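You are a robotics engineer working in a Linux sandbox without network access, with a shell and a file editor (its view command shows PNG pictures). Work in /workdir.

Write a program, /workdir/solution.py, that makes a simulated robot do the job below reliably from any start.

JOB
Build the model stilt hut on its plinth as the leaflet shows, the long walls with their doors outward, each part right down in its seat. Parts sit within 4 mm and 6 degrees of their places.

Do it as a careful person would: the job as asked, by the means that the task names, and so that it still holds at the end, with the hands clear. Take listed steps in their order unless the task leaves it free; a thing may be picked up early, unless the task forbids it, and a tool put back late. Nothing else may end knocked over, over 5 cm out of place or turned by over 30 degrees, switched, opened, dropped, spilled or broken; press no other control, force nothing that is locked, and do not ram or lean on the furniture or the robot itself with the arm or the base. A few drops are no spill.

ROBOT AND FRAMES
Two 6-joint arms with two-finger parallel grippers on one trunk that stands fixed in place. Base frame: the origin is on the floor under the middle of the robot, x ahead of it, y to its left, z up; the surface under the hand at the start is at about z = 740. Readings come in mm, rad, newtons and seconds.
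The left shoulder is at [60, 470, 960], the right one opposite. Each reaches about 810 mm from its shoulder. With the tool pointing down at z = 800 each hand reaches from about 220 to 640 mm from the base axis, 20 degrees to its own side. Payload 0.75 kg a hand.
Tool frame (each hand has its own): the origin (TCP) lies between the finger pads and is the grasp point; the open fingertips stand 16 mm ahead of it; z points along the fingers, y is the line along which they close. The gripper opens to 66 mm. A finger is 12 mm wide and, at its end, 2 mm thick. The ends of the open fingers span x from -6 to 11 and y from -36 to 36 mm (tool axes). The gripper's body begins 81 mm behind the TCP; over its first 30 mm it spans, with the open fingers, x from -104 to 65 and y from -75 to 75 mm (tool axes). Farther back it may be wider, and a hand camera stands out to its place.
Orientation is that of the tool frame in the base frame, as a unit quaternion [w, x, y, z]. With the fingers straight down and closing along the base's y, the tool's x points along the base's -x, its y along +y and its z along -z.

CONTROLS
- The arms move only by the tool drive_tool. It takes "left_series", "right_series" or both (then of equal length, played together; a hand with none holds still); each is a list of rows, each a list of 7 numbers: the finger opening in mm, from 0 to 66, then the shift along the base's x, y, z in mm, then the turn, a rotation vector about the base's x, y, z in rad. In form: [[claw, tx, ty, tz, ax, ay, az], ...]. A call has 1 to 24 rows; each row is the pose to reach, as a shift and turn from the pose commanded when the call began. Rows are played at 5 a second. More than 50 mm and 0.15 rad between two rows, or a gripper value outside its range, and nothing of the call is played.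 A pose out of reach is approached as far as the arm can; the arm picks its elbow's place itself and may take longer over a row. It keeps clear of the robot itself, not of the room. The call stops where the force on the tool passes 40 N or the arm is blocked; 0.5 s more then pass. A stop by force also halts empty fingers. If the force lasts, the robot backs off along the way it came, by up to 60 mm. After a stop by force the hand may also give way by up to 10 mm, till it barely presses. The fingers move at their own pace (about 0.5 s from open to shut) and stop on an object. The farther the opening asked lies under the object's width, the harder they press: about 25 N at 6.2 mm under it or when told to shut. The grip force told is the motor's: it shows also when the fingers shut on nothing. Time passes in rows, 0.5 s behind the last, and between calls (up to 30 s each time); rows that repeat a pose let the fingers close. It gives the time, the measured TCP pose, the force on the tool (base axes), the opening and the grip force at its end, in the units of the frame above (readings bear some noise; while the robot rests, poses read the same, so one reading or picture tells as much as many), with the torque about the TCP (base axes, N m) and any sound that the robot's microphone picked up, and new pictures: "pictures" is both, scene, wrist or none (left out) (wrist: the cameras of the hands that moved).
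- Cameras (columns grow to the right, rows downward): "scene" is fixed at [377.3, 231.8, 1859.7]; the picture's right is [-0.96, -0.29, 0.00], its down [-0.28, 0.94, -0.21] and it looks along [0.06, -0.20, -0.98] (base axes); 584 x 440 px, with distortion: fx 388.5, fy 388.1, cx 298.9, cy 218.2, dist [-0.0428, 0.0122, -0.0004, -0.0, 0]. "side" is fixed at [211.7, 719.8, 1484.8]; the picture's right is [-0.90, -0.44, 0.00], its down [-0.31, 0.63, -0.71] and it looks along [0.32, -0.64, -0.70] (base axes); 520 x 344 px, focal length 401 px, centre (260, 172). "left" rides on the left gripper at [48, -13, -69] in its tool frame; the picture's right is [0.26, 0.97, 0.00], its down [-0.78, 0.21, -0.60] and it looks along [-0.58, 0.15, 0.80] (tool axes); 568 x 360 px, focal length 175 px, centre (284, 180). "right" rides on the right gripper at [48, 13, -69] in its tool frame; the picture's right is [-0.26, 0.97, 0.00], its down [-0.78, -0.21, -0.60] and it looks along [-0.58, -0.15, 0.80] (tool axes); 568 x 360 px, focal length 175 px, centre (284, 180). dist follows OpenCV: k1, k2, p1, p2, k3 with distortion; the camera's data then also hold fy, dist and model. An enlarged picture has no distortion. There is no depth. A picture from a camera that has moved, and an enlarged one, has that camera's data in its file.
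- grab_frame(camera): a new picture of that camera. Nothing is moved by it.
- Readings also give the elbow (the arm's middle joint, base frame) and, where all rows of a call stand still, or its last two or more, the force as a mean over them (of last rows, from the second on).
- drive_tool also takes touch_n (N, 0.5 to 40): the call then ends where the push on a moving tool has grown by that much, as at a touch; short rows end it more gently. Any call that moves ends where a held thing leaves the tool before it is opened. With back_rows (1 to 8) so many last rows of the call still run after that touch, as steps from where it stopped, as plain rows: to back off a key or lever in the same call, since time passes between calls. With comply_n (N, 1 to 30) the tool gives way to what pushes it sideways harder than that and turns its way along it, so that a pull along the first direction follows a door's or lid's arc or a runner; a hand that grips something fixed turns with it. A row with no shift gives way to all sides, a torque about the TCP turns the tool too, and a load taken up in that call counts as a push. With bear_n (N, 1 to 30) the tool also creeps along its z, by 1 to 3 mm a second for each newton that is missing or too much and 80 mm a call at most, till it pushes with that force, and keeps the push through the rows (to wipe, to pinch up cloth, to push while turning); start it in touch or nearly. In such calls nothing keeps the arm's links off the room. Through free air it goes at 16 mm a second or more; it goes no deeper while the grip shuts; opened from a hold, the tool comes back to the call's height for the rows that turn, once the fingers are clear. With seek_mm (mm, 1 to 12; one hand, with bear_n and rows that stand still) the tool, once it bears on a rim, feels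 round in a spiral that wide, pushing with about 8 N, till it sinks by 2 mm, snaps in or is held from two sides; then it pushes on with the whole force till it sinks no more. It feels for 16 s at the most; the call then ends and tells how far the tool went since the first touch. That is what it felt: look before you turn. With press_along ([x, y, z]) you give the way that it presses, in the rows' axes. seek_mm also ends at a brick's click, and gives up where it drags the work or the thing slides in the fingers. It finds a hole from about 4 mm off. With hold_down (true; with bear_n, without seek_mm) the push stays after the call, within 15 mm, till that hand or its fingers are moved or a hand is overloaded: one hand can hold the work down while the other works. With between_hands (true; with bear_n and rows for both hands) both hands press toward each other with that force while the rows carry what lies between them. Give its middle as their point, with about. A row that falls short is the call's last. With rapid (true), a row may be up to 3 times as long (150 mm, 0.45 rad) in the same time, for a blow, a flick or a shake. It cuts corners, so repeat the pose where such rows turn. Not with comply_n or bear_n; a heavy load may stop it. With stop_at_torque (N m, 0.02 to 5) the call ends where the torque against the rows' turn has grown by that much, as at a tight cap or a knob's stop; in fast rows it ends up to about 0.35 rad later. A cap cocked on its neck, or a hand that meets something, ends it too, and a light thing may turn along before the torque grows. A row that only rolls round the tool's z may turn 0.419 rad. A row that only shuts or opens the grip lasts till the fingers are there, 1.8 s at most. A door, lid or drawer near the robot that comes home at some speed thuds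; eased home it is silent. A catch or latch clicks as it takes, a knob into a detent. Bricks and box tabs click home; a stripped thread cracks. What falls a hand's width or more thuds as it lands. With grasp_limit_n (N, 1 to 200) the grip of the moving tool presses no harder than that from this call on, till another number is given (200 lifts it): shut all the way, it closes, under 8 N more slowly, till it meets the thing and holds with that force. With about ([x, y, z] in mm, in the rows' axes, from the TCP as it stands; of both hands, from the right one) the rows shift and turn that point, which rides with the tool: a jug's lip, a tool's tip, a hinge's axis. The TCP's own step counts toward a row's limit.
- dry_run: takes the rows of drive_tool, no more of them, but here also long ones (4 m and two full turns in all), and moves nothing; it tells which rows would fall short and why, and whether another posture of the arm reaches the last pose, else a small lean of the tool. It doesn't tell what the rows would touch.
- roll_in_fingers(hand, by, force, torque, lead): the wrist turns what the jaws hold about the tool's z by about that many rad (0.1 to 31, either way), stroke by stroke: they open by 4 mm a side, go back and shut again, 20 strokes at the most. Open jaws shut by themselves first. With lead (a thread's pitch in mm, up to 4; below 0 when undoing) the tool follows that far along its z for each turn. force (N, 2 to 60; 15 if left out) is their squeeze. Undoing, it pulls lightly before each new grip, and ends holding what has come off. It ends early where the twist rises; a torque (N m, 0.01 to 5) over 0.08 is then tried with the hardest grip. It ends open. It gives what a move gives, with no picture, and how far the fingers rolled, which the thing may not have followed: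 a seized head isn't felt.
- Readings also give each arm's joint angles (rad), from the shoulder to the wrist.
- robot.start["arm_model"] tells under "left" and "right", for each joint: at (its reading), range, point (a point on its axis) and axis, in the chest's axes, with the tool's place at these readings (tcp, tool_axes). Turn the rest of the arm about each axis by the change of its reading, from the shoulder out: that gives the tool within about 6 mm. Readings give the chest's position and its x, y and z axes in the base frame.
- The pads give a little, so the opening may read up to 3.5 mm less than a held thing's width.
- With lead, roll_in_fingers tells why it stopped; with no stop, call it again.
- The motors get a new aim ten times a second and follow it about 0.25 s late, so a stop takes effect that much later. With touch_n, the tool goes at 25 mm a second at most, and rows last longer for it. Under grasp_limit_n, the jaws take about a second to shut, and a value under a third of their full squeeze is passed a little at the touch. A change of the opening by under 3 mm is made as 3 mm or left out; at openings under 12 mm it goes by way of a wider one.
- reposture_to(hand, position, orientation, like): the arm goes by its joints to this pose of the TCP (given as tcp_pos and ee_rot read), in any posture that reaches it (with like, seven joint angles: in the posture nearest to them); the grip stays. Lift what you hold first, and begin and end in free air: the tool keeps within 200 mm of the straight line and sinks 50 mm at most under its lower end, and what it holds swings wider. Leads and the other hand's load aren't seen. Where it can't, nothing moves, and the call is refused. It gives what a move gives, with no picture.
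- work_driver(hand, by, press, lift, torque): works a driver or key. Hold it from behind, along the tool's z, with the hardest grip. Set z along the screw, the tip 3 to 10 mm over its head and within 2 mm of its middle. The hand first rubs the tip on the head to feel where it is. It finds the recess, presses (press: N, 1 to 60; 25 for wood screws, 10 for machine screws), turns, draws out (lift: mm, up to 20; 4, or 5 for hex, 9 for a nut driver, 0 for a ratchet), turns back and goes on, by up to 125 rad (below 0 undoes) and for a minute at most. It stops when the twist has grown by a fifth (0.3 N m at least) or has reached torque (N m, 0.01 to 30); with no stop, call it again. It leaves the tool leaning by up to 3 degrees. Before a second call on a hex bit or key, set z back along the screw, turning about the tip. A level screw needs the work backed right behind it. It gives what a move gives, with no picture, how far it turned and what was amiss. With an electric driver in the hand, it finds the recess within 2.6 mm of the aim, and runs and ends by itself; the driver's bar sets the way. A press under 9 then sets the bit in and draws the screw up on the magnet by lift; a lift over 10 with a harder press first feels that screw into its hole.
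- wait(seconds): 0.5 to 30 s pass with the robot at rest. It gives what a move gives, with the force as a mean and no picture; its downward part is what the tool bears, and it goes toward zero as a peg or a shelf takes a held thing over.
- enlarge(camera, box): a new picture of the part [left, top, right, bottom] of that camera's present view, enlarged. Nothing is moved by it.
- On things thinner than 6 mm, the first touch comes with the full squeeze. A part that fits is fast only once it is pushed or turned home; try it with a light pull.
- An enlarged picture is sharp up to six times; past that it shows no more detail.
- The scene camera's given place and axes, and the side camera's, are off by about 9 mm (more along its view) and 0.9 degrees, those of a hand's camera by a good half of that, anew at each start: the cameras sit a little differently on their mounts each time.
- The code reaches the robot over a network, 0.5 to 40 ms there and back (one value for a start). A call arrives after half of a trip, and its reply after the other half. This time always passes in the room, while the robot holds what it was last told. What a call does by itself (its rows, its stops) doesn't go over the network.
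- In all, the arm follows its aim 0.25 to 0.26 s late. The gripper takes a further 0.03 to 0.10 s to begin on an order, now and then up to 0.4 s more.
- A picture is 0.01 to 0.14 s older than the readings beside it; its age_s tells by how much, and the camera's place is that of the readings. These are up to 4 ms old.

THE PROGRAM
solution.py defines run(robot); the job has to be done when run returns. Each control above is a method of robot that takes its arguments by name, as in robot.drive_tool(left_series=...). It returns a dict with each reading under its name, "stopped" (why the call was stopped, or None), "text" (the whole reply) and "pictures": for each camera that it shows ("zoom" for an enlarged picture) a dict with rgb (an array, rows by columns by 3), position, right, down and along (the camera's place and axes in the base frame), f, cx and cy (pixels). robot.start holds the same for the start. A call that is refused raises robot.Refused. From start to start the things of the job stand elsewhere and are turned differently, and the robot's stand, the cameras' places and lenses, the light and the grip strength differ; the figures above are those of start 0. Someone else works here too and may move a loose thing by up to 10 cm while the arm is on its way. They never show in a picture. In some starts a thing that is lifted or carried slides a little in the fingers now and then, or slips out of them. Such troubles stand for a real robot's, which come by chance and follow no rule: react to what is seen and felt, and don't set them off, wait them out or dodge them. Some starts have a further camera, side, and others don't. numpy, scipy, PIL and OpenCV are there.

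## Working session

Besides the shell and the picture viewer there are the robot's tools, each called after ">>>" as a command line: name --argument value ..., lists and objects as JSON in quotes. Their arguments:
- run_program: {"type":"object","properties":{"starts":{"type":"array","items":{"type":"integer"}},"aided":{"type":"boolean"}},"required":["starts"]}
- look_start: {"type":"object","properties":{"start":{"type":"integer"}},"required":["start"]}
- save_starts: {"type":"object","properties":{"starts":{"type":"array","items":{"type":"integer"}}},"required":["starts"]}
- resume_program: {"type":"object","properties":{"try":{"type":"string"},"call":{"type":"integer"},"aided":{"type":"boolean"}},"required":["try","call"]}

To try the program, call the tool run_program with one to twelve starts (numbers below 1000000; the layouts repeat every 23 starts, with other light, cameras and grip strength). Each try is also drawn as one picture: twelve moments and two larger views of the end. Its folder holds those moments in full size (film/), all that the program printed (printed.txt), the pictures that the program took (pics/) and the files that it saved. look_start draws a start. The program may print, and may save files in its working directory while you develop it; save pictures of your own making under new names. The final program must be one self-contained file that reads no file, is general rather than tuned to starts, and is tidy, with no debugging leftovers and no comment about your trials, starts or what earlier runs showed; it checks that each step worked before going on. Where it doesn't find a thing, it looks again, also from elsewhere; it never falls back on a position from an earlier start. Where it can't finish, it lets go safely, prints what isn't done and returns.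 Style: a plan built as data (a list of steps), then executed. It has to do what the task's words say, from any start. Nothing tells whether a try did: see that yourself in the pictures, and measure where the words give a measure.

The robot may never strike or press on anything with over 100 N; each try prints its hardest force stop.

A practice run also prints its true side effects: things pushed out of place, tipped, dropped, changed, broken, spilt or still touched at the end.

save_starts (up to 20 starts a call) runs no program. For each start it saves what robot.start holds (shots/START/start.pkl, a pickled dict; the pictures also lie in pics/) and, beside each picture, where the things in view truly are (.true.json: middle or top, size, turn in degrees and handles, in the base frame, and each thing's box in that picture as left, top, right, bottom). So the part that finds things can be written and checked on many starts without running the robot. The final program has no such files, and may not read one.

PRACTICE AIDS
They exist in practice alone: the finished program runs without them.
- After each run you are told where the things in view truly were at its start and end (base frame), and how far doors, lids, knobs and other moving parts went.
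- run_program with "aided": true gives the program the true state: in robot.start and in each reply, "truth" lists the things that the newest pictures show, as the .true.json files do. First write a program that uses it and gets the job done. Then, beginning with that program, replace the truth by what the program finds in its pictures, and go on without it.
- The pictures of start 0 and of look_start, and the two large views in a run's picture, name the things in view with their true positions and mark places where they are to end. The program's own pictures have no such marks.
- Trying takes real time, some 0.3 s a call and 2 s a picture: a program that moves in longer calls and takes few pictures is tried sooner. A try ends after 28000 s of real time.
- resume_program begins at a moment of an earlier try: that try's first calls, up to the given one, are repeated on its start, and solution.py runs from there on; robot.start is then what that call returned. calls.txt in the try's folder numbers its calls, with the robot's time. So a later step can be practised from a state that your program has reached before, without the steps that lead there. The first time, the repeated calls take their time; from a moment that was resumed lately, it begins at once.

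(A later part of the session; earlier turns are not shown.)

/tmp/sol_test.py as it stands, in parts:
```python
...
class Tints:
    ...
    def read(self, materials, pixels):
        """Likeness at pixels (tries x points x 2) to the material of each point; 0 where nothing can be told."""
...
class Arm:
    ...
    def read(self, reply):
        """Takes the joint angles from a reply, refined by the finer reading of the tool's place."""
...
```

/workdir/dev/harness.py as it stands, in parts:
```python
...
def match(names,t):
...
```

```bash
cd /workdir; cat dev/m6_arm.py; grep -n "tippy\|class Seat" -A1 dev/m3_kit.py | head -60
```

```text
from m5_find import *
# ---------------------------------------------------------------- one arm

UPPER_ARM, FOREARM, HAND_LENGTH = np.array([59.4, 0, 300]), 300.1, 199.9
LOWEST = np.array([-3.05, -1.815, 0.46, -3.05, -1.83, -3.05])
HIGHEST = np.array([3.05, 1.22, 3.1, 3.05, 2.2, 3.05])
WIDEST = 66.0
STIFFNESS = 1000 * np.array([43.0, 265, 227, 10, 37, 10.4])


def finger_shape(side):
    mirrored = lambda outline, z: [(x, side * y, z) for x, y in outline]
    tip = mirrored(rectangle(-2.6, 7.3, 0.2, 1.75), 16)
    root = [(-16.1, 3.8), (15.9, 2.0), (15.5, 19.2), (-13.3, 19.2)]
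    behind = [mirrored(rectangle(-18, 18, 0, 22), -22), mirrored(rectangle(-26, 26, 0, 42), -81)]
    return Shape([Solid([tip, mirrored(root, -24)], "black", round_=True), Solid(behind, "black", drawn=False)])


class Kinematics:
    """Joint angles to tool poses and back, in the frame of the shoulder."""

    def __init__(self, side):
        self.sign = -side

    def links(self, q):
        s = self.sign
        upper = rot_z(s * q[0]) @ rot_y(q[1])
        fore = upper @ rot_y(q[2])
        wrist = fore @ rot_z(s * q[3])
        tool = wrist @ rot_y(q[4]) @ rot_z(s * q[5])
        elbow = upper @ UPPER_ARM
        centre = elbow + FOREARM * fore[:, 2]
        axes = np.array([s * UP, upper[:, 1], upper[:, 1], s * fore[:, 2], wrist[:, 1], s * tool[:, 2]])
        return pose(centre + HAND_LENGTH * tool[:, 2], tool), axes, np.array([0 * UP, 0 * UP, elbow, centre, centre, centre])

    def forward(self, q):
        return self.links(q)[0]

    def jacobian(self, q):
        tool, axes, pivots = self.links(q)
        return np.vstack([np.cross(axes, tool[:3, 3] - pivots).T, axes.T])

    def loads(self, q):
        """The moment of the arm's weight about each joint, as the hand's weight times so many millimetres."""
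        tool, axes, pivots = self.links(q)
        levers = 0.6 * (pivots[3] - pivots) + (pivots[3] + tool[:3, 3]) / 2 - pivots
        levers[:2] += 0.5 * pivots[2]
        return axes[:, 1] * levers[:, 0] - axes[:, 0] * levers[:, 1]

    def backward(self, tools):
        """Joint angles for tool poses (... x 4 x 4); out of reach, the elbow's lies under its range."""
        centre = tools[..., :3, 3] - HAND_LENGTH * tools[..., :3, 2]
        upper, crook = norm(UPPER_ARM), math.atan2(UPPER_ARM[0], UPPER_ARM[2])
        cosine = (np.square(centre).sum(-1) - upper ** 2 - FOREARM ** 2) / (2 * upper * FOREARM)
        bend = np.arccos(np.clip(cosine, -1, 1))
        swing = np.arctan2(centre[..., 1], centre[..., 0])
        lift = (np.arctan2(np.hypot(centre[..., 0], centre[..., 1]), centre[..., 2])
                - np.arctan2(FOREARM * np.sin(bend), upper + FOREARM * np.cos(bend)) - crook)
        c, s, pitch = np.cos(swing), np.sin(swing), lift + bend + crook
        fore = np.stack([np.stack([c * np.cos(pitch), s * np.cos(pitch), -np.sin(pitch)], -1), np.stack([-s, c, 0 * c], -1),
                         np.stack([c * np.sin(pitch), s * np.sin(pitch), np.cos(pitch)], -1)], -2)
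        w = fore @ tools[..., :3, :3]
        return np.stack([self.sign * swing, lift, bend + crook, self.sign * np.arctan2(w[..., 1, 2], w[..., 0, 2]),
                         np.arccos(np.clip(w[..., 2, 2], -1, 1)), self.sign * np.arctan2(w[..., 2, 1], -w[..., 2, 0])], -1)


class Calibration:
    """The true joint zeros, shoulder pose and camera mount, fitted to where the hand camera saw itself."""

    SPREAD = np.r_[[0.008] * 3, [0.03] * 3, 14, 14, 1.5, 0.005, 0.005, 0.009, [5.0] * 3, [0.007] * 3]

    def __init__(self, kinematics, shoulder, mount):
        self.kinematics, self.given_shoulder, self.given_mount = kinematics, shoulder, mount
        self.sightings, self.covariance = [], np.diag(self.SPREAD ** 2)
        self.adopt(np.zeros(18))

    def adopt(self, errors):
        self.errors, self.zero = errors, errors[:6]
        self.shoulder, self.mount = self.given_shoulder @ nudge(errors[6:12]), self.given_mount @ nudge(errors[12:])

    def tool(self, q):
        return self.shoulder @ self.kinematics.forward(q + self.zero)

    def joints(self, tools):
        return self.kinematics.backward(inverse(self.shoulder) @ tools) - self.zero

    def camera(self, q):
        """The camera's pose and how its twist depends on the errors; for q None, its pose on the tool."""
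        if q is None:
            return self.mount, np.eye(18)[12:]
        tool, axes, pivots = self.kinematics.links(q + self.zero)
        camera = tool @ self.mount
        turning = lambda axes, pivots: np.c_[np.cross(axes, camera[:3, 3] - pivots) @ camera[:3, :3], axes @ camera[:3, :3]]
        slope = np.vstack([turning(axes, pivots), np.c_[camera[:3, :3], np.zeros((3, 3))], turning(np.eye(3), 0), np.eye(6)])
        return self.shoulder @ camera, slope.T

    def doubt(self, q):
        slope = self.camera(q)[1]
        return slope @ self.covariance @ slope.T

    def learn(self, q, seen, covariance):
        self.sightings = self.sightings[:8] + self.sightings[8:][-40:] + [(q, seen, np.linalg.inv(covariance))]
        for rounds in range(3):
            information = np.diag(self.SPREAD ** -2.0)
            pull = -information @ self.errors
            for q, seen, weight in self.sightings:
                camera, slope = self.camera(q)
                miss = twist_between(camera, seen)
                weight = weight / (1 + miss @ weight @ miss / 20 * (rounds > 0))
                information, pull = information + slope.T @ weight @ slope, pull + slope.T @ weight @ miss
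            self.covariance = np.linalg.inv(information)
            self.adopt(self.errors + self.covariance @ pull)


class Slack:
    """How far each joint's command has to lead it, either way, before it moves.

    Sag and friction grow with a joint's load; the rest is learnt on the way, as six middles and six half widths."""

    SAG, FRICTION = np.array([0, -23.5, -20, -70, -50, 0]) / 1e6, np.array([0, 13.5, 11, 0, 0, 0]) / 1e6
    JERK = np.array([0.0018, 0.0013, 0.0018, 0.0016, 0.0014, 0.0018])

    def __init__(self, kinematics):
        self.kinematics = kinematics
        self.state = np.r_[np.zeros(6), 0.0025, 0.002, 0.001, 0.002, 0.0025, 0.002]
        self.covariance = np.diag([0.006 ** 2] * 6 + [0.0015 ** 2] * 6)

    def band(self, q):
        loads = self.kinematics.loads(q)
        return self.state[:6] + self.SAG * loads, np.maximum(self.state[6:] + self.FRICTION * abs(loads), 0.001)

    def leads(self, q, ways, present):
        """The leads that move joints these ways; the others keep their present ones, short of moving."""
        middle, half = self.band(q)
        return np.where(ways, middle + ways * half, np.clip(present, middle - 0.85 * half, middle + 0.85 * half))

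    def loosen(self, q, change):
        """Grows the doubt with a change of the commands, as the pose that the motors aim at wanders."""
        jacobian = self.kinematics.jacobian(q)
        aim, turn = np.linalg.inv(jacobian), norm(change[:5])
        wander = np.repeat([min(0.045 * norm(jacobian[:3] @ change), 2.0), 1e-4 * min(norm(jacobian[3:] @ change), 0.3)], 3)
        self.covariance[:6, :6] += aim * wander @ aim.T
        self.covariance += np.diag([0.0008 ** 2 + (0.002 * turn) ** 2] * 6 + [0.00002 ** 2 + (0.0002 * turn) ** 2] * 6)

    def learn(self, q, ways, lag, moved):
        """Takes in by how much the joints lagged behind their commands at the end of a move."""
        went = abs(moved) > 0.002
        ways = np.where(went, np.sign(moved), ways)
        for j in sorted(np.flatnonzero(ways), key=lambda j: not went[j]):
            row, miss = np.eye(12)[j] + ways[j] * np.eye(12)[6 + j], (lag - self.leads(q, ways, lag))[j]
            if went[j] or miss * ways[j] > 0:
                gain = self.covariance @ row / (row @ self.covariance @ row + self.JERK[j] ** 2)
                self.state += gain * miss
                self.covariance -= went[j] * np.outer(gain, row @ self.covariance)


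class Arm:
    def __init__(self, robot, name):
        self.robot, self.name, self.side = robot, name, 1 if name == "left" else -1
        self.kinematics = Kinematics(self.side)
        self.slack, self.shoulder = Slack(self.kinematics), pose((60, 470 * self.side, 960))
        self.command, self.opening, self.astray = self.read_pose(robot.start), WIDEST, True
        mount = inverse(self.command) @ camera_pose(robot.start["pictures"][name])
        self.truth = Calibration(self.kinematics, self.shoulder, mount)
        self.hand, self.bias = Frame(np.eye(4)), np.eye(4)
        self.camera = Frame(mount, self.hand)
        self.fingers = [Body("finger", finger_shape(s), np.eye(4), self.hand) for s in BOTH]
        self.read(robot.start)

    def read_pose(self, reply):
        w, x, y, z = reply[self.name + "_ee_rot"]
        return pose(reply[self.name + "_tcp_pos"], Rotation.from_quat([x, y, z, w]).as_matrix())

    def read(self, reply):
        """Takes the joint angles from a reply, refined by the finer reading of the tool's place."""
        q = np.delete(reply[self.name + "_joint angles"], 2)
        miss = gap_between(self.shoulder @ self.kinematics.forward(q), self.read_pose(reply))
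        weight = 1 / np.array([0.1] * 3 + [0.0013] * 3)
        slope = self.kinematics.jacobian(q) * weight[:, None]
        self.q = q + np.linalg.solve(slope.T @ slope + np.eye(6) / 0.0007 ** 2, slope.T @ (miss * weight))
        self.width, self.reply = reply[self.name + "_grip_width"], reply
        self.update()

    def update(self):
        self.hand.local, self.camera.local = self.truth.tool(self.q) @ self.bias, self.truth.mount
        for side, finger in zip(BOTH, self.fingers):
            finger.local = pose((0, side * self.width / 2, 0))

    def joints(self, tools):
        return self.truth.joints(tools @ inverse(self.bias))

    @property
    def commanded(self):
        return self.kinematics.backward(inverse(self.shoulder) @ self.command)

    def send(self, commands, **options):
        """Plays joint commands as rows, with more rows between those that lie too far apart."""
        tools, last = [], self.commanded
        self.slack.loosen(commands[-1], commands[-1] - last)
        for q in commands:
            gap = gap_between(self.kinematics.forward(last), self.kinematics.forward(q))
            count = math.ceil(max(norm(gap[:3]) / 44, norm(gap[3:]) / 0.13, 0.1))
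            tools += [self.shoulder @ self.kinematics.forward(step) for step in np.linspace(last, q, count + 1)[1:]]
            last = q
        while tools:
            batch, tools = tools[:24], tools[24:]
            rows = [[float(self.opening), *map(float, gap_between(self.command, tool))] for tool in batch]
            reply = self.robot.drive_tool(**{self.name + "_series": rows}, **options)
            self.read(reply)
            self.command = batch[-1]
            if reply["stopped"]:
                self.command, self.astray = self.shoulder @ self.kinematics.forward(self.q + self.slack.band(self.q)[0]), True
                return reply["stopped"]
        return None

    def follow(self, path, learn=True, hold=0):
        """Moves through joint angles, each joint's command leading it by its slack."""
        start, at, turned_at, ways, present, commands = self.q, self.q, self.q, np.zeros(6), self.commanded - self.q, []
        for q in path:
            moving = abs(q - at) > 0.0007
            turned_at = np.where(moving & (ways * (q - at) < 0), at, turned_at)
            ways, at = np.where(moving, np.sign(q - at), ways), np.where(moving, q, at)
            commands.append(q + self.slack.leads(q, ways, present))
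        stopped = self.send(commands + [commands[-1]] * hold)
        if learn and not stopped:
            moved = np.where(turned_at == start, self.q - start, (at - turned_at) * (abs(at - turned_at) > 0.015))
            self.slack.learn(self.q, ways, commands[-1] - self.q, moved)
        return stopped

    def creep(self, goal, point, care, learn=True):
        """One short step toward a pose, by only those joints whose jerk costs less than it gains; care weighs the misses."""
        now, slope = self.hand.world, self.kinematics.jacobian(self.q + self.truth.zero)
        slope[:3] += np.cross(slope[3:].T, now[:3, :3] @ point).T
        miss = np.r_[apply(goal, point) - apply(now, point), gap_between(now, goal)[3:]] * care
        slope, present, options = slope * care[:, None], self.commanded - self.q, []
        for used in itertools.product((0, 1), repeat=6):
            step = np.linalg.lstsq(slope * used, miss, rcond=None)[0] * used
            crossing = self.slack.leads(self.q, np.sign(step), present) - present
            jerks = used * (np.square(self.slack.JERK) + np.square(0.08 * crossing))
            options.append((np.square(miss - slope @ step).sum() + np.square(slope).sum(0) @ jerks, step))
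        step = min(options, key=lambda option: option[0])[1]
        return self.follow([self.q + step], learn) if step.any() else None

    def repost(self, q):
        """Goes to a posture by the robot's own means, after which the commanded pose is known exactly."""
        tool, self.astray = self.shoulder @ self.kinematics.forward(q), False
        x, y, z, w = Rotation.from_matrix(tool[:3, :3]).as_quat()
        self.read(self.robot.reposture_to(hand=self.name, position=tool[:3, 3].tolist(), orientation=[w, x, y, z],
                                          like=np.insert(q, 2, 0).tolist()))
        self.command = tool
130:class Seat:
131-    """A part's place on the plinth, how deep it sinks into it, and the seats that guide it at points (x, y).
--
139:        self.tippy, self.push = kind == "railing", dict(railing=3.0, end=4.0).get(kind, 6.5)
140-        self.slide = dict(railing=2.5, end=20.0).get(kind, 0.0)
```

```bash
cd /workdir; sed -n '/^class Seat/,$p' dev/m3_kit.py; grep -n "railing\|RAIL\|PEG" dev/m3_kit.py | head -20; cat dev/t51.py
```

```text
class Seat:
    """A part's place on the plinth, how deep it sinks into it, and the seats that guide it at points (x, y).

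    On its way down the part passes gates: a height and the play along x and y there. A part that would
    tip its neighbours if the hand took it all the way is left to slide home from some height."""

    def __init__(self, label, kind, x, y, z, depth, guides=(), yaw=0.0):
        self.label, self.kind, self.depth, self.guides = label, kind, depth, guides
        self.place, self.part, self.spare = upright(x, y, z, yaw), None, min(depth - 4.5, 38.0)
        self.tippy, self.push = kind == "railing", dict(railing=3.0, end=4.0).get(kind, 6.5)
        self.slide = dict(railing=2.5, end=20.0).get(kind, 0.0)
        self.gates = [(depth, (9.0, 0.9)), (RIB_TOP, (0.8, 9.0))] if kind == "end" else [(depth, (1.4, 1.4))]
        self.top = max(s.corners[:, 2].max() for s in SHAPES[kind].solids if (s.corners[:, :2].min(0) * s.corners[:, :2].max(0) < 0).all())
        turns = 24 if kind == "stilt" else 2 if kind in TWOFOLD else 1
        self.variants = [self.place @ upright(0, 0, 0, 2 * math.pi * i / turns) for i in range(turns)]


def leaflet_stages():
    """The seats, grouped and ordered as the leaflet's steps."""
    across, along = {-1: "left", 1: "right"}, {-1: "front", 1: "back"}
    foot = PLINTH_TOP - SOCKET_DEPTH
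    floor = foot + STILT_TOP + BEAM_TOP + DECK_TOP
    at = lambda x, y: (HUT_X + x, HUT_Y + y)
    stilts = {(i, j): Seat(f"{along[j]} {across[i]} stilt", "stilt", *at(i * SPAN, j * SPAN), foot, SOCKET_DEPTH)
              for i in BOTH for j in BOTH}
    beams = {i: Seat(f"{across[i]} beam", "beam", *at(i * SPAN, 0), foot + STILT_TOP, 11.0,
                     [(stilts[i, j], at(i * SPAN, j * SPAN)) for j in BOTH]) for i in BOTH}
    on_beams = lambda j: [(beams[i], at(i * SPAN, j * HALF_BAY)) for i in BOTH]
    decks = {j: Seat(f"{along[j]} deck board", "deck", *at(0, j * HALF_BAY), floor - DECK_TOP, 15.7, on_beams(j)) for j in BOTH}
    walls = {j: Seat(f"{along[j]} long wall", "wall", *at(0, j * HALF_BAY), floor, 8.0, on_beams(j), (j + 1) * math.pi / 2)
             for j in BOTH}
    between = lambda guides, x: [(guides[j], at(x, j * HALF_BAY)) for j in BOTH]
    ends = [Seat(f"{across[i]} end wall", "end", *at(i * SPAN, 0), floor, WALL_TOP, between(walls, i * SPAN)) for i in BOTH]
    railings = [Seat(f"{across[i]} railing", "railing", *at(i * RAIL_X, 0), floor, 7.35, between(decks, i * RAIL_X)) for i in BOTH]
    roofs = [Seat(f"{across[i]} roof half", "roof", *at(i * HALF_BAY, 0), floor + WALL_TOP, 7.5, between(walls, i * HALF_BAY))
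             for i in BOTH]
    yard = [Seat("boat", "boat", *np.mean(BOAT_PEGS, 0), PLINTH_TOP, 7.0), Seat("stairs", "stairs", *STAIRS_AT, PLINTH_TOP, 7.0)]
    flag = [Seat("flagpole", "flag", *FLAG_SOCKET, foot, SOCKET_DEPTH)]
    return [list(stilts.values()), list(beams.values()), list(decks.values()), list(walls.values()), ends, railings, roofs, yard, flag]


CLEARING = Shape([box(-110, 110, -110, 110, 0, 50, "table", drawn=False)])
SWEPT = Shape([box(-120, 120, -113, 113, 0, 50, "table", drawn=False)])
HANDOVER = Body("handover", Shape([box(250, 420, -130, 130, 0, 50, "table", drawn=False)]), STANDING)
PLATFORM = Body("platform", Shape([box(-300, 195, -620, 620, 700, 838, "black", drawn=False)]), np.eye(4))


class Relief:
    """The height of all that stands on the table, on a grid of millimetres."""

    def __init__(self, bodies, low=(100, -760), size=(880, 1520)):
        self.low, self.grown = np.array(low), {0: np.full(size, TABLE_Z, np.float32)}
        for body in bodies:
            world = body.world
            for solid in body.shape.solids:
                if not solid.paint:
                    self.raise_by(solid, world)

    def raise_by(self, solid, world):
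        corners, height = apply(world, solid.corners)[:, :2] - self.low, self.grown[0]
        ends = corners.min(0) - solid.berth, corners.max(0) + 1 + solid.berth
        first, last = (np.clip(np.rint(end), 0, height.shape).astype(int) for end in ends)
        x, y = np.meshgrid(*(np.arange(a, b, dtype=np.float32) + c for a, b, c in zip(first, last, self.low)), indexing="ij")
        top, bottom = np.full(x.shape, np.inf), np.full(x.shape, -np.inf)
        normals = solid.normals @ world[:3, :3].T
        for normal, offset in zip(normals, solid.offsets + solid.berth * np.hypot(normals[:, 0], normals[:, 1])):
            level = (offset + normal @ world[:3, 3] - normal[0] * x - normal[1] * y) / math.copysign(max(abs(normal[2]), 1e-6), normal[2])
            top, bottom = (np.minimum(top, level), bottom) if math.copysign(1, normal[2]) > 0 else (top, np.maximum(bottom, level))
        cells = height[first[0]:last[0], first[1]:last[1]]
        cells[top >= bottom] = np.maximum(cells, top)[top >= bottom]

    def heights(self, points, margin):
        """The greatest height within a margin round each point."""
        pitch = 1 if margin < 9 else 4
        if margin not in self.grown:
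            cells = cv2.dilate(self.grown[0], np.ones((pitch, pitch)))[pitch // 2::pitch, pitch // 2::pitch]
            self.grown[margin] = cv2.dilate(cells, cv2.getStructuringElement(cv2.MORPH_ELLIPSE, (2 * (margin // pitch) + 1,) * 2))
        height = self.grown[margin]
        x, y = (np.clip(((points[..., i] - self.low[i] + 0.5) / pitch).astype(np.int32), 0, height.shape[i] - 1) for i in (0, 1))
        return height[x, y]

    def lift(self, points, margin, over):
        """By how much each cloud of points has to rise to keep a margin sideways and another one upward."""
        return (self.heights(points, margin) + over - points[..., 2]).max(-1)

    def overhang(self, shape, place):
        """How far the weight of a shape at a place hangs outside the points at which it is borne."""
        points = apply(place, shape.start)
        gaps = points[:, 2] - self.heights(points, 4)
        borne = cv2.convexHull(points[gaps < max(gaps.min(), 0) + 5, :2].astype(np.float32))
        return max(-cv2.pointPolygonTest(borne, apply(place, shape.centre)[:2].tolist(), True), 0)
7:SPAN, HALF_BAY, RAIL_X = 42.1, 28.6, 79.3
10:BOAT_PEGS, STAIR_PEGS = [(39.9, -70.6), (71.9, -70.6)], [(-24.6, -42.7), (-24.6, -70.8)]
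29:            + [peg(x, y, PLINTH_TOP, PLINTH_TOP + 7) for x, y in BOAT_PEGS + STAIR_PEGS])
43:            + [peg(s * RAIL_X, 0, DECK_TOP, 15.05) for s in BOTH])
64:def railing_solids():
105:    end=end_solids, railing=railing_solids, roof=roof_solids, boat=boat_solids, stairs=stairs_solids,
107:TWOFOLD = {"rack", "stilt", "beam", "deck", "end", "railing", "roof", "boat"}
108:KIT = dict(deck=2, roof=2, beam=2, wall=2, stairs=1, boat=1, railing=2, end=2, flag=1, stilt=4)
113:    deck=[(0, 0.3, 1)], wall=ENDS + SIDES, end=SIDES + ENDS + TOP, railing=SIDES + ENDS + TOP, boat=ENDS + TOP,
139:        self.tippy, self.push = kind == "railing", dict(railing=3.0, end=4.0).get(kind, 6.5)
140:        self.slide = dict(railing=2.5, end=20.0).get(kind, 0.0)
163:    railings = [Seat(f"{across[i]} railing", "railing", *at(i * RAIL_X, 0), floor, 7.35, between(decks, i * RAIL_X)) for i in BOTH]
166:    yard = [Seat("boat", "boat", *np.mean(BOAT_PEGS, 0), PLINTH_TOP, 7.0), Seat("stairs", "stairs", *STAIRS_AT, PLINTH_TOP, 7.0)]
168:    return [list(stilts.values()), list(beams.values()), list(decks.values()), list(walls.values()), ends, railings, roofs, yard, flag]
import re,glob,ast,sys
kind=sys.argv[1]
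for f in sorted(sum([glob.glob('runs/%s_*/log.txt'%p) for p in sys.argv[2:]],[])):
    L=open(f).read().split('\n'); out=None; alls=[]
    for l in L:
        if l.startswith('== ') or l.startswith('STEP'):
            if out: print(out[:230])
            out=None
            m=re.match(r'== (\w+) %s.* (left|right) cost .* tilt ([\d.]+) at \[(.*?)\]'%kind,l)
            if m and 'RELAY' not in l: out='%s %s%s t%d y%d:'%(f[14:17],m[1][0],m[2][0].upper(),float(m[3]),float(m[4].split()[1])); alls=[]
        if not out: continue
        m=re.match(r'  look \w+ \[ *([\d.]+).*all \[ *([\d.]+).*sd \[(.*)\]',l)
        if m: alls.append(m[2]); sd=m[3].split()
        m=re.match(r'  peck \[.*?\] \[(.*?)\] (.*)',l)
        if m: v=[float(x) for x in m[1].split()]; out+=' p(%.1f,%.1f)%.1f'%(v[0],v[1],float(m[2]))
        m=re.match(r'  rests (\S+) seen (.*) least',l)
        if m: s=ast.literal_eval(m[2]); out+=' R[%s>%s sy%s y%.1f z%.1f]'%(alls[-2],alls[-1],sd[1],s[0][1],max(x[2] for x in s))
        m=re.match(r'  seated (\S+) \[(.*)\]',l)
        if m:
            v=[float(x) for x in m[2].split()]; out+=' OK' if max(abs(x) for x in v[:3])<1.8 and abs(v[4])<3 and float(m[1])>.45 else ' BAD%s'%[round(x) for x in v]
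        if l.startswith('TROUBLE'): out+=' T:'+l[8:40]
```

```bash
cd /workdir; sed -n 36,72p dev/m3_kit.py; awk '/^STEP 18/{f=1} /^STEP 19/{f=0} f' runs/065_start175/log.txt | grep -v "^  alone\|^  each\|^  in hand" | cut -c1-190 | head -90
```

```text
def beam_solids():
    return ([box(-8.95, 8.95, -56.6, 56.6, 0, BEAM_TOP, "dark")] + [hole(0, s * SPAN, BEAM_TOP, 8.7) for s in BOTH]
            + [peg(0, s * HALF_BAY, BEAM_TOP, 29.4) for s in BOTH])


def deck_solids():
    return ([box(-88.2, 88.2, -28.15, 28.15, 0, DECK_TOP, "deck")] + [hole(s * SPAN, 0, DECK_TOP, 8.7) for s in BOTH]
            + [peg(s * RAIL_X, 0, DECK_TOP, 15.05) for s in BOTH])


def wall_solids():
    face = 7.05
    solids = [box(-53.9, 53.9, -face, face, 0, WALL_TOP, "wall"),
              panel(1, -face, -9.8, 9.8, 0.4, 39.4, "white"), panel(1, -face, -7.4, 7.4, 0.4, 36.9, "frame", 2)]
    for s in BOTH:
        solids += [peg(s * HALF_BAY, 0, WALL_TOP, 57.3),
                   box(s * 30.7, s * 34.4, face, 10.55, 0, RIB_TOP, "rib"),
                   box(s * 49.85, s * 53.3, face, 10.55, 0, RIB_TOP, "rib"),
                   panel(1, -face, s * 18.4, s * 45.5, 17.1, 37.8, "frame"),
                   panel(1, -face, s * 24.7, s * 39.15, 17.1, 37.8, "white", 2),
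                   panel(1, -face, s * 26.6, s * 37.25, 19.0, 35.9, "pane", 3)]
    return solids


def end_solids():
    return [box(-6.95, 6.95, -20.65, 20.65, 0, 49, "white")] + [panel(0, s * 6.95, -9, 9, 17.2, 37.3, "frame") for s in BOTH]


def railing_solids():
    posts = [box(-2.25, 2.25, y - 2.25, y + 2.25, 7.6, 24.1, "shaded") for y in (0, 17.1, -17.1, 40.3, -40.3, 52.4, -52.4)]
    return ([box(-5.85, 5.85, -55, 55, 24.1, 31.8, "white"), box(-8, 8, -55, 55, 0, 7.6, "shaded")]
            + [hole(0, s * HALF_BAY, 7.6, 8.7) for s in BOTH] + posts)


def roof_solids():
    gable = [(-47.2, 0), (47.2, 0), (47.2, 8.7), (6.8, 33.9), (-6.8, 33.9), (-47.2, 8.7)]
    return [Solid([[(s * 27.85, y, z) for y, z in gable] for s in BOTH], "red"), box(-27.6, 27.6, -6.8, 6.8, 33.9, 44.4, "red")]
STEP 18 13_(railing) call 708
== left railing right cost 3.41 tilt 32.0 at [  0.   -43.94  40.27]   t 731.5
  #99 look t1004
  look railing [  0.94 170.24] vote 0.0 all [ 0.98 29.08] bias [-0.33 -0.58  0.08  0.2  -0.03  0.03] sd [0.87 0.89 0.05 0.05 0.05 0.32]
  hover 0.26 8.73
  hover 0.75 3.99
  hover 1.66 -0.32
  hover 0.57 -0.89
  #100 look t1007
  look railing [  0.92 183.68] vote 0.0 all [ 0.94 18.  ] bias [-0.33 -0.42 -0.01  0.29  0.03  0.1 ] sd [0.88 0.88 0.05 0.05 0.05 0.31]
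  hover 0.42 1.74
  hover 0.61 0.93
  lower 4.4 [-1.27  0.16  3.47] [-0.34 -0.02  0.12] [-1.1  1.1  3.1] None
  lower 0.48 [-1.41  0.35 -0.04] [-0.32  0.02  0.09] [-2.4  0.1  3.4] None
  gripped 11.0 11.7 [ 0.97 -0.59  0.88  0.01 -0.    0.  ]
  #101 look t1027
  look railing [  0.95 306.52] vote 0.9 all [  0.83 839.52] bias [ 0.07 -0.35  0.68 -0.09 -0.19 -0.28] sd [0.08 0.82 0.63 0.9  0.22 0.14]
  hover 1.7 0.13
  hover 0.74 0.2
  #102 look t1031
  look railing [  0.91 334.36] vote 0.93 all [  0.81 796.96] bias [-0.   -0.4   1.   -0.1  -0.43 -0.26] sd [0.06 0.7  0.49 0.73 0.17 0.11]
  hover 1.17 -1.15
  hover 1.39 1.24
  hover 0.41 -2.52
  hover 0.56 2.8
  lower 9.47 [-0.09 -0.76 12.04] [-0.51  0.97 -0.67] [ 3.6  6.1 -3.1] None
  peck [0. 0.] [ 0.79 -0.08 16.19] 16.9
  #103 look t1045
  look railing [  0.91 328.16] vote 0.93 all [  0.82 830.92] bias [ 0.29 -0.48  0.7  -0.15 -0.4  -0.18] sd [0.07 0.68 0.5  0.72 0.18 0.11]
  rests 16.9 seen [[0.3, 0.3, 17.1], [1.3, 0.3, 16.1]] least 0.0 lift 2.5
  #104 look t1052
  look railing [  0.95 321.76] vote 0.92 all [  0.8  931.36] bias [ 0.02 -0.2   0.46 -0.15 -0.18 -0.18] sd [0.07 0.58 0.41 0.59 0.17 0.11]
  hover 0.65 4.39
  hover 1.28 -2.07
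  #105 look t1057
  look railing [  0.91 334.08] vote 0.94 all [  0.83 839.12] bias [ 0.14 -0.23  0.7  -0.22 -0.31 -0.2 ] sd [0.05 0.57 0.37 0.55 0.14 0.09]
  hover 1.11 0.46
  hover 0.42 -1.84
  hover 0.46 -0.95
  lower 2.04 [0.14 0.92 3.13] [ 0.06  0.6  -0.4 ] [2.  3.3 2.7] None
  lower -0.0 [0.37 1.19 2.83] [ 0.18  0.55 -0.4 ] [0.6 2.  3.2] None
  peck [0. 0.] [-1.19  0.36  6.99] 7.4
  hover 0.42 -1.1
  lower 1.35 [1.23 1.15 4.03] [-0.05  0.26 -0.22] [11.6 17.6 -2.1] None
  lower -0.15 [0.92 0.88 3.19] [-0.12  0.3  -0.16] [10.3 17.  -0.3] None
  peck [0.67 0.  ] [-0.21  0.91  7.34] 7.56
  hover 1.6 2.63
  hover 0.75 1.32
  hover 0.61 0.72
  lower 3.33 [-1.3  -0.96  2.16] [0.13 0.53 0.13] [11.2 20.1 -1.2] None
  lower -0.0 [-0.62 -0.43  2.17] [0.39 0.28 0.04] [10.5 17.5 -0.9] None
  lower -1.5 [-0.75  0.73  1.47] [ 0.66 -0.07  0.18] [ 9.5 17.5  1.1] None
  lower -3.0 [-0.72  1.38  0.53] [ 0.68 -0.56  0.32] [ 2.8  6.2 -0.6] None
  peck [ 0.67 -0.67] [-0.7  -1.4   4.68] 4.26
  #106 look t1102
  look railing [  0.93 337.28] vote 0.93 all [  0.57 830.08] bias [-1.1   0.38  1.59 -0.16 -0.51 -0.26] sd [0.06 0.65 0.45 0.64 0.16 0.1 ]
  rests 4.26 seen [[0.4, -2.3, 3.3], [-0.7, -2.4, 4.5]] least 0.0 lift 2.5
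  #107 look t1127
  look railing [  0.54 306.84] vote 0.89 all [   0.79 1148.36] bias [ 0.19 -0.42  0.32 -0.13 -0.24 -0.2 ] sd [0.25 0.6  0.81 0.86 0.39 0.18]
  seated 0.54 [ 1.48  0.45  1.74 -0.83  4.2  -0.08]
  #108 look t1136
  look railing [  0.6  574.28] vote 0.67 all [   0.83 1012.24] bias [ 0.47 -0.3   0.34  0.22 -0.24  0.05] sd [0.29 0.3  0.39 0.28 0.39 0.25]
  seated 0.6 [ 0.7  -0.9  11.72 -0.04  4.44 -0.6 ]
  #109 look t1138
  look railing [  0.6  575.96] vote 0.68 all [   0.83 1008.8 ] bias [ 0.47 -0.23  0.37  0.22 -0.28  0.03] sd [0.3  0.3  0.39 0.28 0.39 0.25]
  seated 0.6 [ 0.6  -0.89 11.64 -0.    4.41 -0.54]
  #110 look t1148
  look railing [  0.6  261.64] vote 0.87 all [  0.81 980.04] bias [ 0.65 -0.12  0.18  0.2  -0.19 -0.02] sd [0.34 0.64 1.86 1.42 0.71 0.22]
  seated 0.6 [  4.17   0.61   3.1   -5.35 -11.8   -0.4 ]
TROUBLE the left railing isn't right in its seat
  plinth 1.49 [ 0.66  0.9  -0.   -0.   -0.   -0.19]
  gone railing [494.86  -2.15 836.56] 0.77
railing [(0.68, 472, -40, 888, 90, 'r'), (0.66, 472, -41, 888, 90, 'r'), (0.55, 498, -30, 888, 90, 'r')]
  #111 review t1173
== search left ((480, 260, 960), 0, 0, 0)
  #112 room t1184
room 0 0.72 [ 1.46 -2.45  2.89  0.34 -0.51 -0.53]
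railing [(0.85, 350, 486, 756, 180, 'r'), (0.81, 350, 486, 756, 180, 'r'), (0.75, 331, 488, 756, 0, 'r')]
  #113 review t1205
== search left ((480, 260, 960), -90, 0, 0)
  #114 room t1217
room 0 0.77 [-0.48 -1.57  1.06 -0.25 -0.04 -0.18]
railing [(0.79, 520, -133, 891, 95, 'r'), (0.74, 528, -111, 898, 95, 'r'), (0.7, 528, -112, 898, 95, 'r')]
  #115 review t1320
== search left ((400, 330, 960), 90, 0, 0)
  #116 room t1342
room 0 0.97 [ 2.54 -7.51 -6.24 -1.44 -0.69  0.38]
railing [(0.69, 771, 515, 761, 159, 'T'), (0.67, 773, 516, 760, 159, 'T'), (0.61, 771, 517, 761, 21, 'T')]
  #117 review t1353
== search left ((330, 230, 1000), -40, 0, 180)
```

```bash
cd /workdir; cat > dev/t52.py <<'E'
import re,glob,ast,sys,numpy as np
kind=sys.argv[1]
for f in sorted(sum([glob.glob('runs/%s_*/log.txt'%p) for p in sys.argv[2:]],[])):
    L=open(f).read().split('\n'); on=False; alls=[]; row=None
    for l in L:
        if l.startswith('== ') or l.startswith('STEP'):
            on=bool(re.match(r'== (\w+) %s'%kind,l)) and 'RELAY' not in l
        if not on: continue
        m=re.match(r'  look \w+ \[ *([\d.]+).*all \[ *([\d.]+).*sd \[(.*)\]',l)
        if m: alls.append(float(m[2]))
        m=re.match(r'  rests (\S+) seen (.*) least',l)
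        if m:
            s=np.array(ast.literal_eval(m[2])); row=(f[5:17],float(m[1]),abs(s[:,0]).max(),abs(s[:,1]).max(),s[:,2].max(),round(alls[-2]-alls[-1],2))
        m=re.match(r'  seated (\S+) \[(.*)\]',l)
        if m and row:
            v=[float(x) for x in m[2].split()]; ok= max(abs(x) for x in v[:3])<1.8 and abs(v[4])<3 and float(m[1])>.45
            if not ok or row[2]>1.0 or row[3]>1.0 or row[5]>0.04: print(*row, 'OK' if ok else 'BAD %s'%v)
            row=None
E
python3 dev/t52.py railing 05 054 058 059 060 061 062 063 064 065; sed -n '/def check/,/def complete/p' dev/m7_site.py
```

```text
061_start146 2.65 1.1 0.4 3.0 0.02 OK
061_start157 4.11 0.4 0.7 4.1 0.02 BAD [-2.48, 0.56, 2.02, 1.72, 4.45, -0.21]
065_start172 3.43 0.5 1.0 4.9 0.01 BAD [0.05, -1.06, 2.12, 1.34, 0.68, -0.42]
065_start175 4.26 0.7 2.4 4.5 0.26 BAD [1.48, 0.45, 1.74, -0.83, 4.2, -0.08]
065_start175 2.29 2.2 0.1 4.9 0.47 BAD [-5.5, -0.03, 2.04, 0.44, -5.85, 2.05]
065_start176 1.1 1.2 0.5 1.5 -0.01 OK
065_start178 4.79 0.3 1.1 5.5 -0.01 OK
    def check(self, tints):
        """Follows the things off the plinth, and forgets those that the picture doesn't bear out."""
        tints.cover([], self.table)
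        for thing in [thing for thing in self.things if thing.name != "leaflet" and not thing.rides_on(self.plinth)]:
            given, corners = thing.local, thing.corners
            hidden = Stamp(tints.shot, thing, self.things).in_view < 0.5
            rating = self.rate(tints, thing) + 0.2 * (thing.parent is not None)
            if hidden or abs(thing.corners - corners).max() < 4:
                thing.local = given
            if rating < 0.8 and not hidden:
                note("  gone", thing.name, thing.world[:3, 3], rating)  # dev
                self.forget(thing)
            elif rating < 1.1:
                thing.sure = False

    def complete(self, tints, hidden_by=()):
```

```bash
cd /workdir; for r in 061_start157 065_start172; do echo $r; awk '/^STEP 18/{f=1} /^STEP 20/{f=0} f' runs/$r/log.txt | grep -v "^  alone\|^  in hand\|^  #\|hover" | cut -c1-170 | grep -B14 -A8 "seated.*\(-2.48\|-1.06  2.12\)" ; done; python3 dev/t51.py railing 065 | cut -c1-150
```

```text
061_start157
  look railing [  0.89 305.72] vote 0.93 all [   0.79 1250.2 ] bias [ 0.34 -0.48  0.38 -0.03 -0.08 -0.01] sd [0.13 0.37 0.42 0.73 0.25 0.14]
  each [('wall', True, 0.6, 80), ('wall', True, 0.57, 384)]
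  look railing [  0.9  306.64] vote 0.94 all [   0.78 1185.4 ] bias [ 0.46 -0.43  0.33 -0.03 -0.03 -0.05] sd [0.1  0.29 0.34 0.58 0.19 0.11]
  lower 2.43 [0.11 0.87 3.4 ] [-0.3  0.8  0.3] [-6.8 -7.   1. ] None
  lower -0.0 [0.28 0.92 1.18] [-0.44  0.81  0.26] [-7.2 -8.7  1. ] None
  lower -1.5 [0.25 0.42 0.  ] [-0.58  0.93  0.24] [-5.3 -5.3  1.8] None
  peck [0. 0.] [ 0.33 -0.34  4.16] 4.11
  each [('wall', True, 0.53, 69), ('wall', True, 0.57, 420)]
  look railing [  0.87 315.76] vote 0.94 all [   0.76 1154.56] bias [ 0.71 -0.45  0.4  -0.09 -0.2  -0.07] sd [0.11 0.34 0.36 0.63 0.19 0.12]
  rests 4.11 seen [[0.2, 0.7, 3.7], [0.4, 0.7, 4.1]] least 0.0 lift 2.5
  lower -0.1 [0.31 0.57 1.32] [-0.18  0.38 -0.07] [-3.3 -4.   2.1] None
  lower -1.6 [-0.14  0.34 -1.05] [-0.36  0.57 -0.07] [-5.5 -5.4  1.1] None
  each [('wall', True, 0.61, 69), ('wall', True, 0.54, 344)]
  look railing [  0.93 308.44] vote 0.92 all [   0.79 1265.52] bias [ 0.5  -0.51  0.43 -0.01 -0.27 -0.  ] sd [0.21 0.38 0.57 0.73 0.29 0.15]
  seated 0.93 [-2.48  0.56  2.02  1.72  4.45 -0.21]
  each []
  look railing [  0.98 456.96] vote 0.91 all [   0.87 1073.92] bias [ 0.39  0.06  0.34  0.07  0.12 -0.05] sd [0.22 0.29 0.52 0.72 0.25 0.13]
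  seated 0.98 [-0.27 -0.3   0.14 -0.26  0.19  0.19]
065_start172
  each [('wall', True, 0.57, 303)]
  look railing [  0.96 310.64] vote 0.9 all [   0.77 1095.68] bias [ 0.15  0.22  0.73 -0.11  0.1  -0.09] sd [0.08 0.82 0.66 0.9  0.22 0.12]
  each [('wall', True, 0.59, 286)]
  look railing [  0.96 367.2 ] vote 0.92 all [   0.79 1131.04] bias [ 0.1   0.09  0.49 -0.04  0.06 -0.02] sd [0.06 0.7  0.52 0.76 0.17 0.09]
  lower 1.52 [ 0.07 -0.22  2.42] [-0.78  0.34 -0.41] [-5.8 -9.3  1.6] None
  lower -0.0 [1.12 0.87 2.82] [-0.46  0.12 -0.39] [1.4 1.5 4.3] None
  lower -1.5 [ 0.22  0.33 -0.77] [-0.6   0.05 -0.34] [2.2 4.2 3.3] None
  peck [0. 0.] [ 0.32 -0.23  3.38] 3.43
  each [('wall', True, 0.55, 282), ('railing', True, 0.34, 19)]
  look railing [  0.95 384.68] vote 0.93 all [   0.78 1068.  ] bias [0.21 0.14 0.67 0.01 0.06 0.01] sd [0.07 0.66 0.52 0.75 0.17 0.1 ]
  rests 3.43 seen [[0.5, -1.0, 4.2], [0.2, -1.0, 4.9]] least 0.0 lift 2.5
  lower -0.02 [0.08 0.31 0.97] [-0.64 -0.58 -0.43] [-1.8 -1.3  3. ] None
  each [('wall', True, 0.6, 251)]
  look railing [  0.96 453.84] vote 0.91 all [   0.81 1127.76] bias [0.08 0.22 0.7  0.04 0.25 0.08] sd [0.22 0.41 0.71 0.68 0.26 0.16]
  seated 0.96 [ 0.05 -1.06  2.12  1.34  0.68 -0.42]
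  each []
  look railing [  0.88 452.68] vote 0.96 all [  0.85 699.2 ] bias [-0.03 -0.53  0.23 -0.3  -0.16  0.14] sd [0.32 0.28 0.32 0.37 0.3  0.31]
  seated 0.88 [ 0.95 -2.59  7.29 -0.46 -0.31 -0.37]
  each []
  look railing [  0.88 451.36] vote 0.96 all [  0.85 694.16] bias [-0.02 -0.57  0.15 -0.39 -0.22  0.15] sd [0.32 0.28 0.32 0.37 0.3  0.31]
  seated 0.88 [ 1.06 -2.5   7.34 -0.5  -0.21 -0.39]
  each [('wall', True, 0.44, 165)]
  look railing [  0.86 342.36] vote 0.88 all [   0.82 1036.72] bias [ 1.15 -0.45  0.53  0.03 -0.2   0.17] sd [0.26 0.34 0.7  0.39 0.29 0.21]
164 rR t12 y5: p(-0.2,-0.2)1.9 R[0.86>0.84 sy0.45 y-0.8 z1.8] OK
164 lR t40 y-44: p(0.6,-0.2)2.0 R[0.8>0.82 sy0.55 y0.2 z1.5] OK
166 lL t23 y-4: p(0.8,1.4)0.9 R[0.83>0.79 sy0.52 y0.5 z1.3] OK
166 rR t32 y43: p(0.2,-0.8)0.6 R[0.87>0.85 sy0.88 y-0.7 z2.1] OK
168 rL t32 y-34: T:the railing has slipped out of t
168 rR t51 y35: T:the railing has slipped out of t
168 rR t46 y45: p(0.9,-1.1)7.3 p(-1.0,0.9)4.3 R[0.86>0.86 sy0.25 y1.0 z4.4] OK
168 lL t12 y0: p(0.4,1.2)4.4 R[0.73>0.76 sy0.25 y0.6 z4.2] OK
170 rR t23 y4: p(-0.2,1.0)6.5 p(-0.5,-1.0)3.5 R[0.9>0.89 sy0.52 y-0.6 z4.0] OK
170 lR t57 y43: p(0.5,-0.1)5.4 R[0.85>0.86 sy0.21 y-0.3 z5.4] OK
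171 rR t12 y0: p(1.4,-1.0)7.6 p(-0.6,0.6)4.4 R[0.79>0.77 sy0.19 y0.4 z4.2] OK
171 lR t23 y-33: T:there is no room to set the rail
171 lR t32 y34: p(-0.9,-0.5)4.7 R[0.74>0.71 sy0.6 y-0.5 z5.0] OK
172 rR t0 y-2: p(0.2,-0.2)2.8 R[0.75>0.74 sy0.42 y-0.3 z3.6] OK
172 lR t32 y43: p(0.3,-0.2)3.4 R[0.79>0.78 sy0.66 y-1.0 z4.9] BAD[0, -1, 2, 1, 1, 0] BAD[1, -3, 7, 0, 0, 0] BAD[1, -2, 7, 0, 0, 0] BAD[0, -2, 7, 0, 0,
172 lL t32 y-3: p(0.5,0.8)3.9 R[0.83>0.86 sy0.59 y0.7 z3.9] OK
175 lR t32 y-43: p(0.8,-0.1)16.9 R[0.81>0.82 sy0.68 y0.3 z17.1] p(-1.2,0.4)7.4 p(-0.2,0.9)7.6 p(-0.7,-1.4)4.3 R[0.83>0.57 sy0.65 y-2.3 z4.5] BAD[1, 0,
175 lR t32 y43: p(-2.6,1.4)-2.8 T:the railing doesn't sit in the f
175 lR t32 y34: p(-0.9,-0.2)2.3 R[0.77>0.3 sy0.88 y0.0 z4.9] BAD[-6, 0, 2, 0, -6, 2] BAD[3, 3, -4, 0, 9, 2] BAD[4, 3, -4, 0, 9, 2] BAD[2, 0, -3, 1, 9,
176 rR t0 y-2: p(1.7,-1.1)8.1 p(-0.4,1.3)4.1 R[0.81>0.8 sy0.35 y0.7 z4.4] OK
176 lR t32 y-3: p(-0.1,-0.3)6.7 p(0.4,-0.5)8.7 p(-1.6,1.4)1.1 R[0.81>0.82 sy0.6 y0.5 z1.5] OK
177 lR t40 y-44: p(0.3,-0.8)2.2 R[0.9>0.91 sy0.46 y-0.7 z2.6] OK
177 rR t0 y2: p(0.3,0.5)4.2 R[0.83>0.83 sy0.35 y-0.3 z5.3] OK
178 lR t46 y45: p(0.1,0.7)4.0 R[0.88>0.88 sy0.58 y0.3 z4.3] OK
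178 rR t23 y-4: p(-1.3,-0.5)8.7 p(0.3,-0.1)7.3 p(0.7,1.1)4.8 R[0.81>0.82 sy0.46 y1.1 z5.5] OK
179 rR t32 y-3: p(0.1,-0.0)4.8 R[0.84>0.84 sy0.57 y0.3 z4.7] OK
179 lL t12 y0: p(-0.1,-0.9)3.3 R[0.77>0.77 sy0.28 y-0.7 z4.2] OK
181 rR t23 y4: p(-0.1,0.5)2.3 R[0.89>0.88 sy0.51 y0.5 z2.4] OK
181 lL t12 y0: p(0.4,1.3)7.9 p(0.4,0.2)5.5 R[0.8>0.82 sy0.19 y-0.2 z6.1] OK
```

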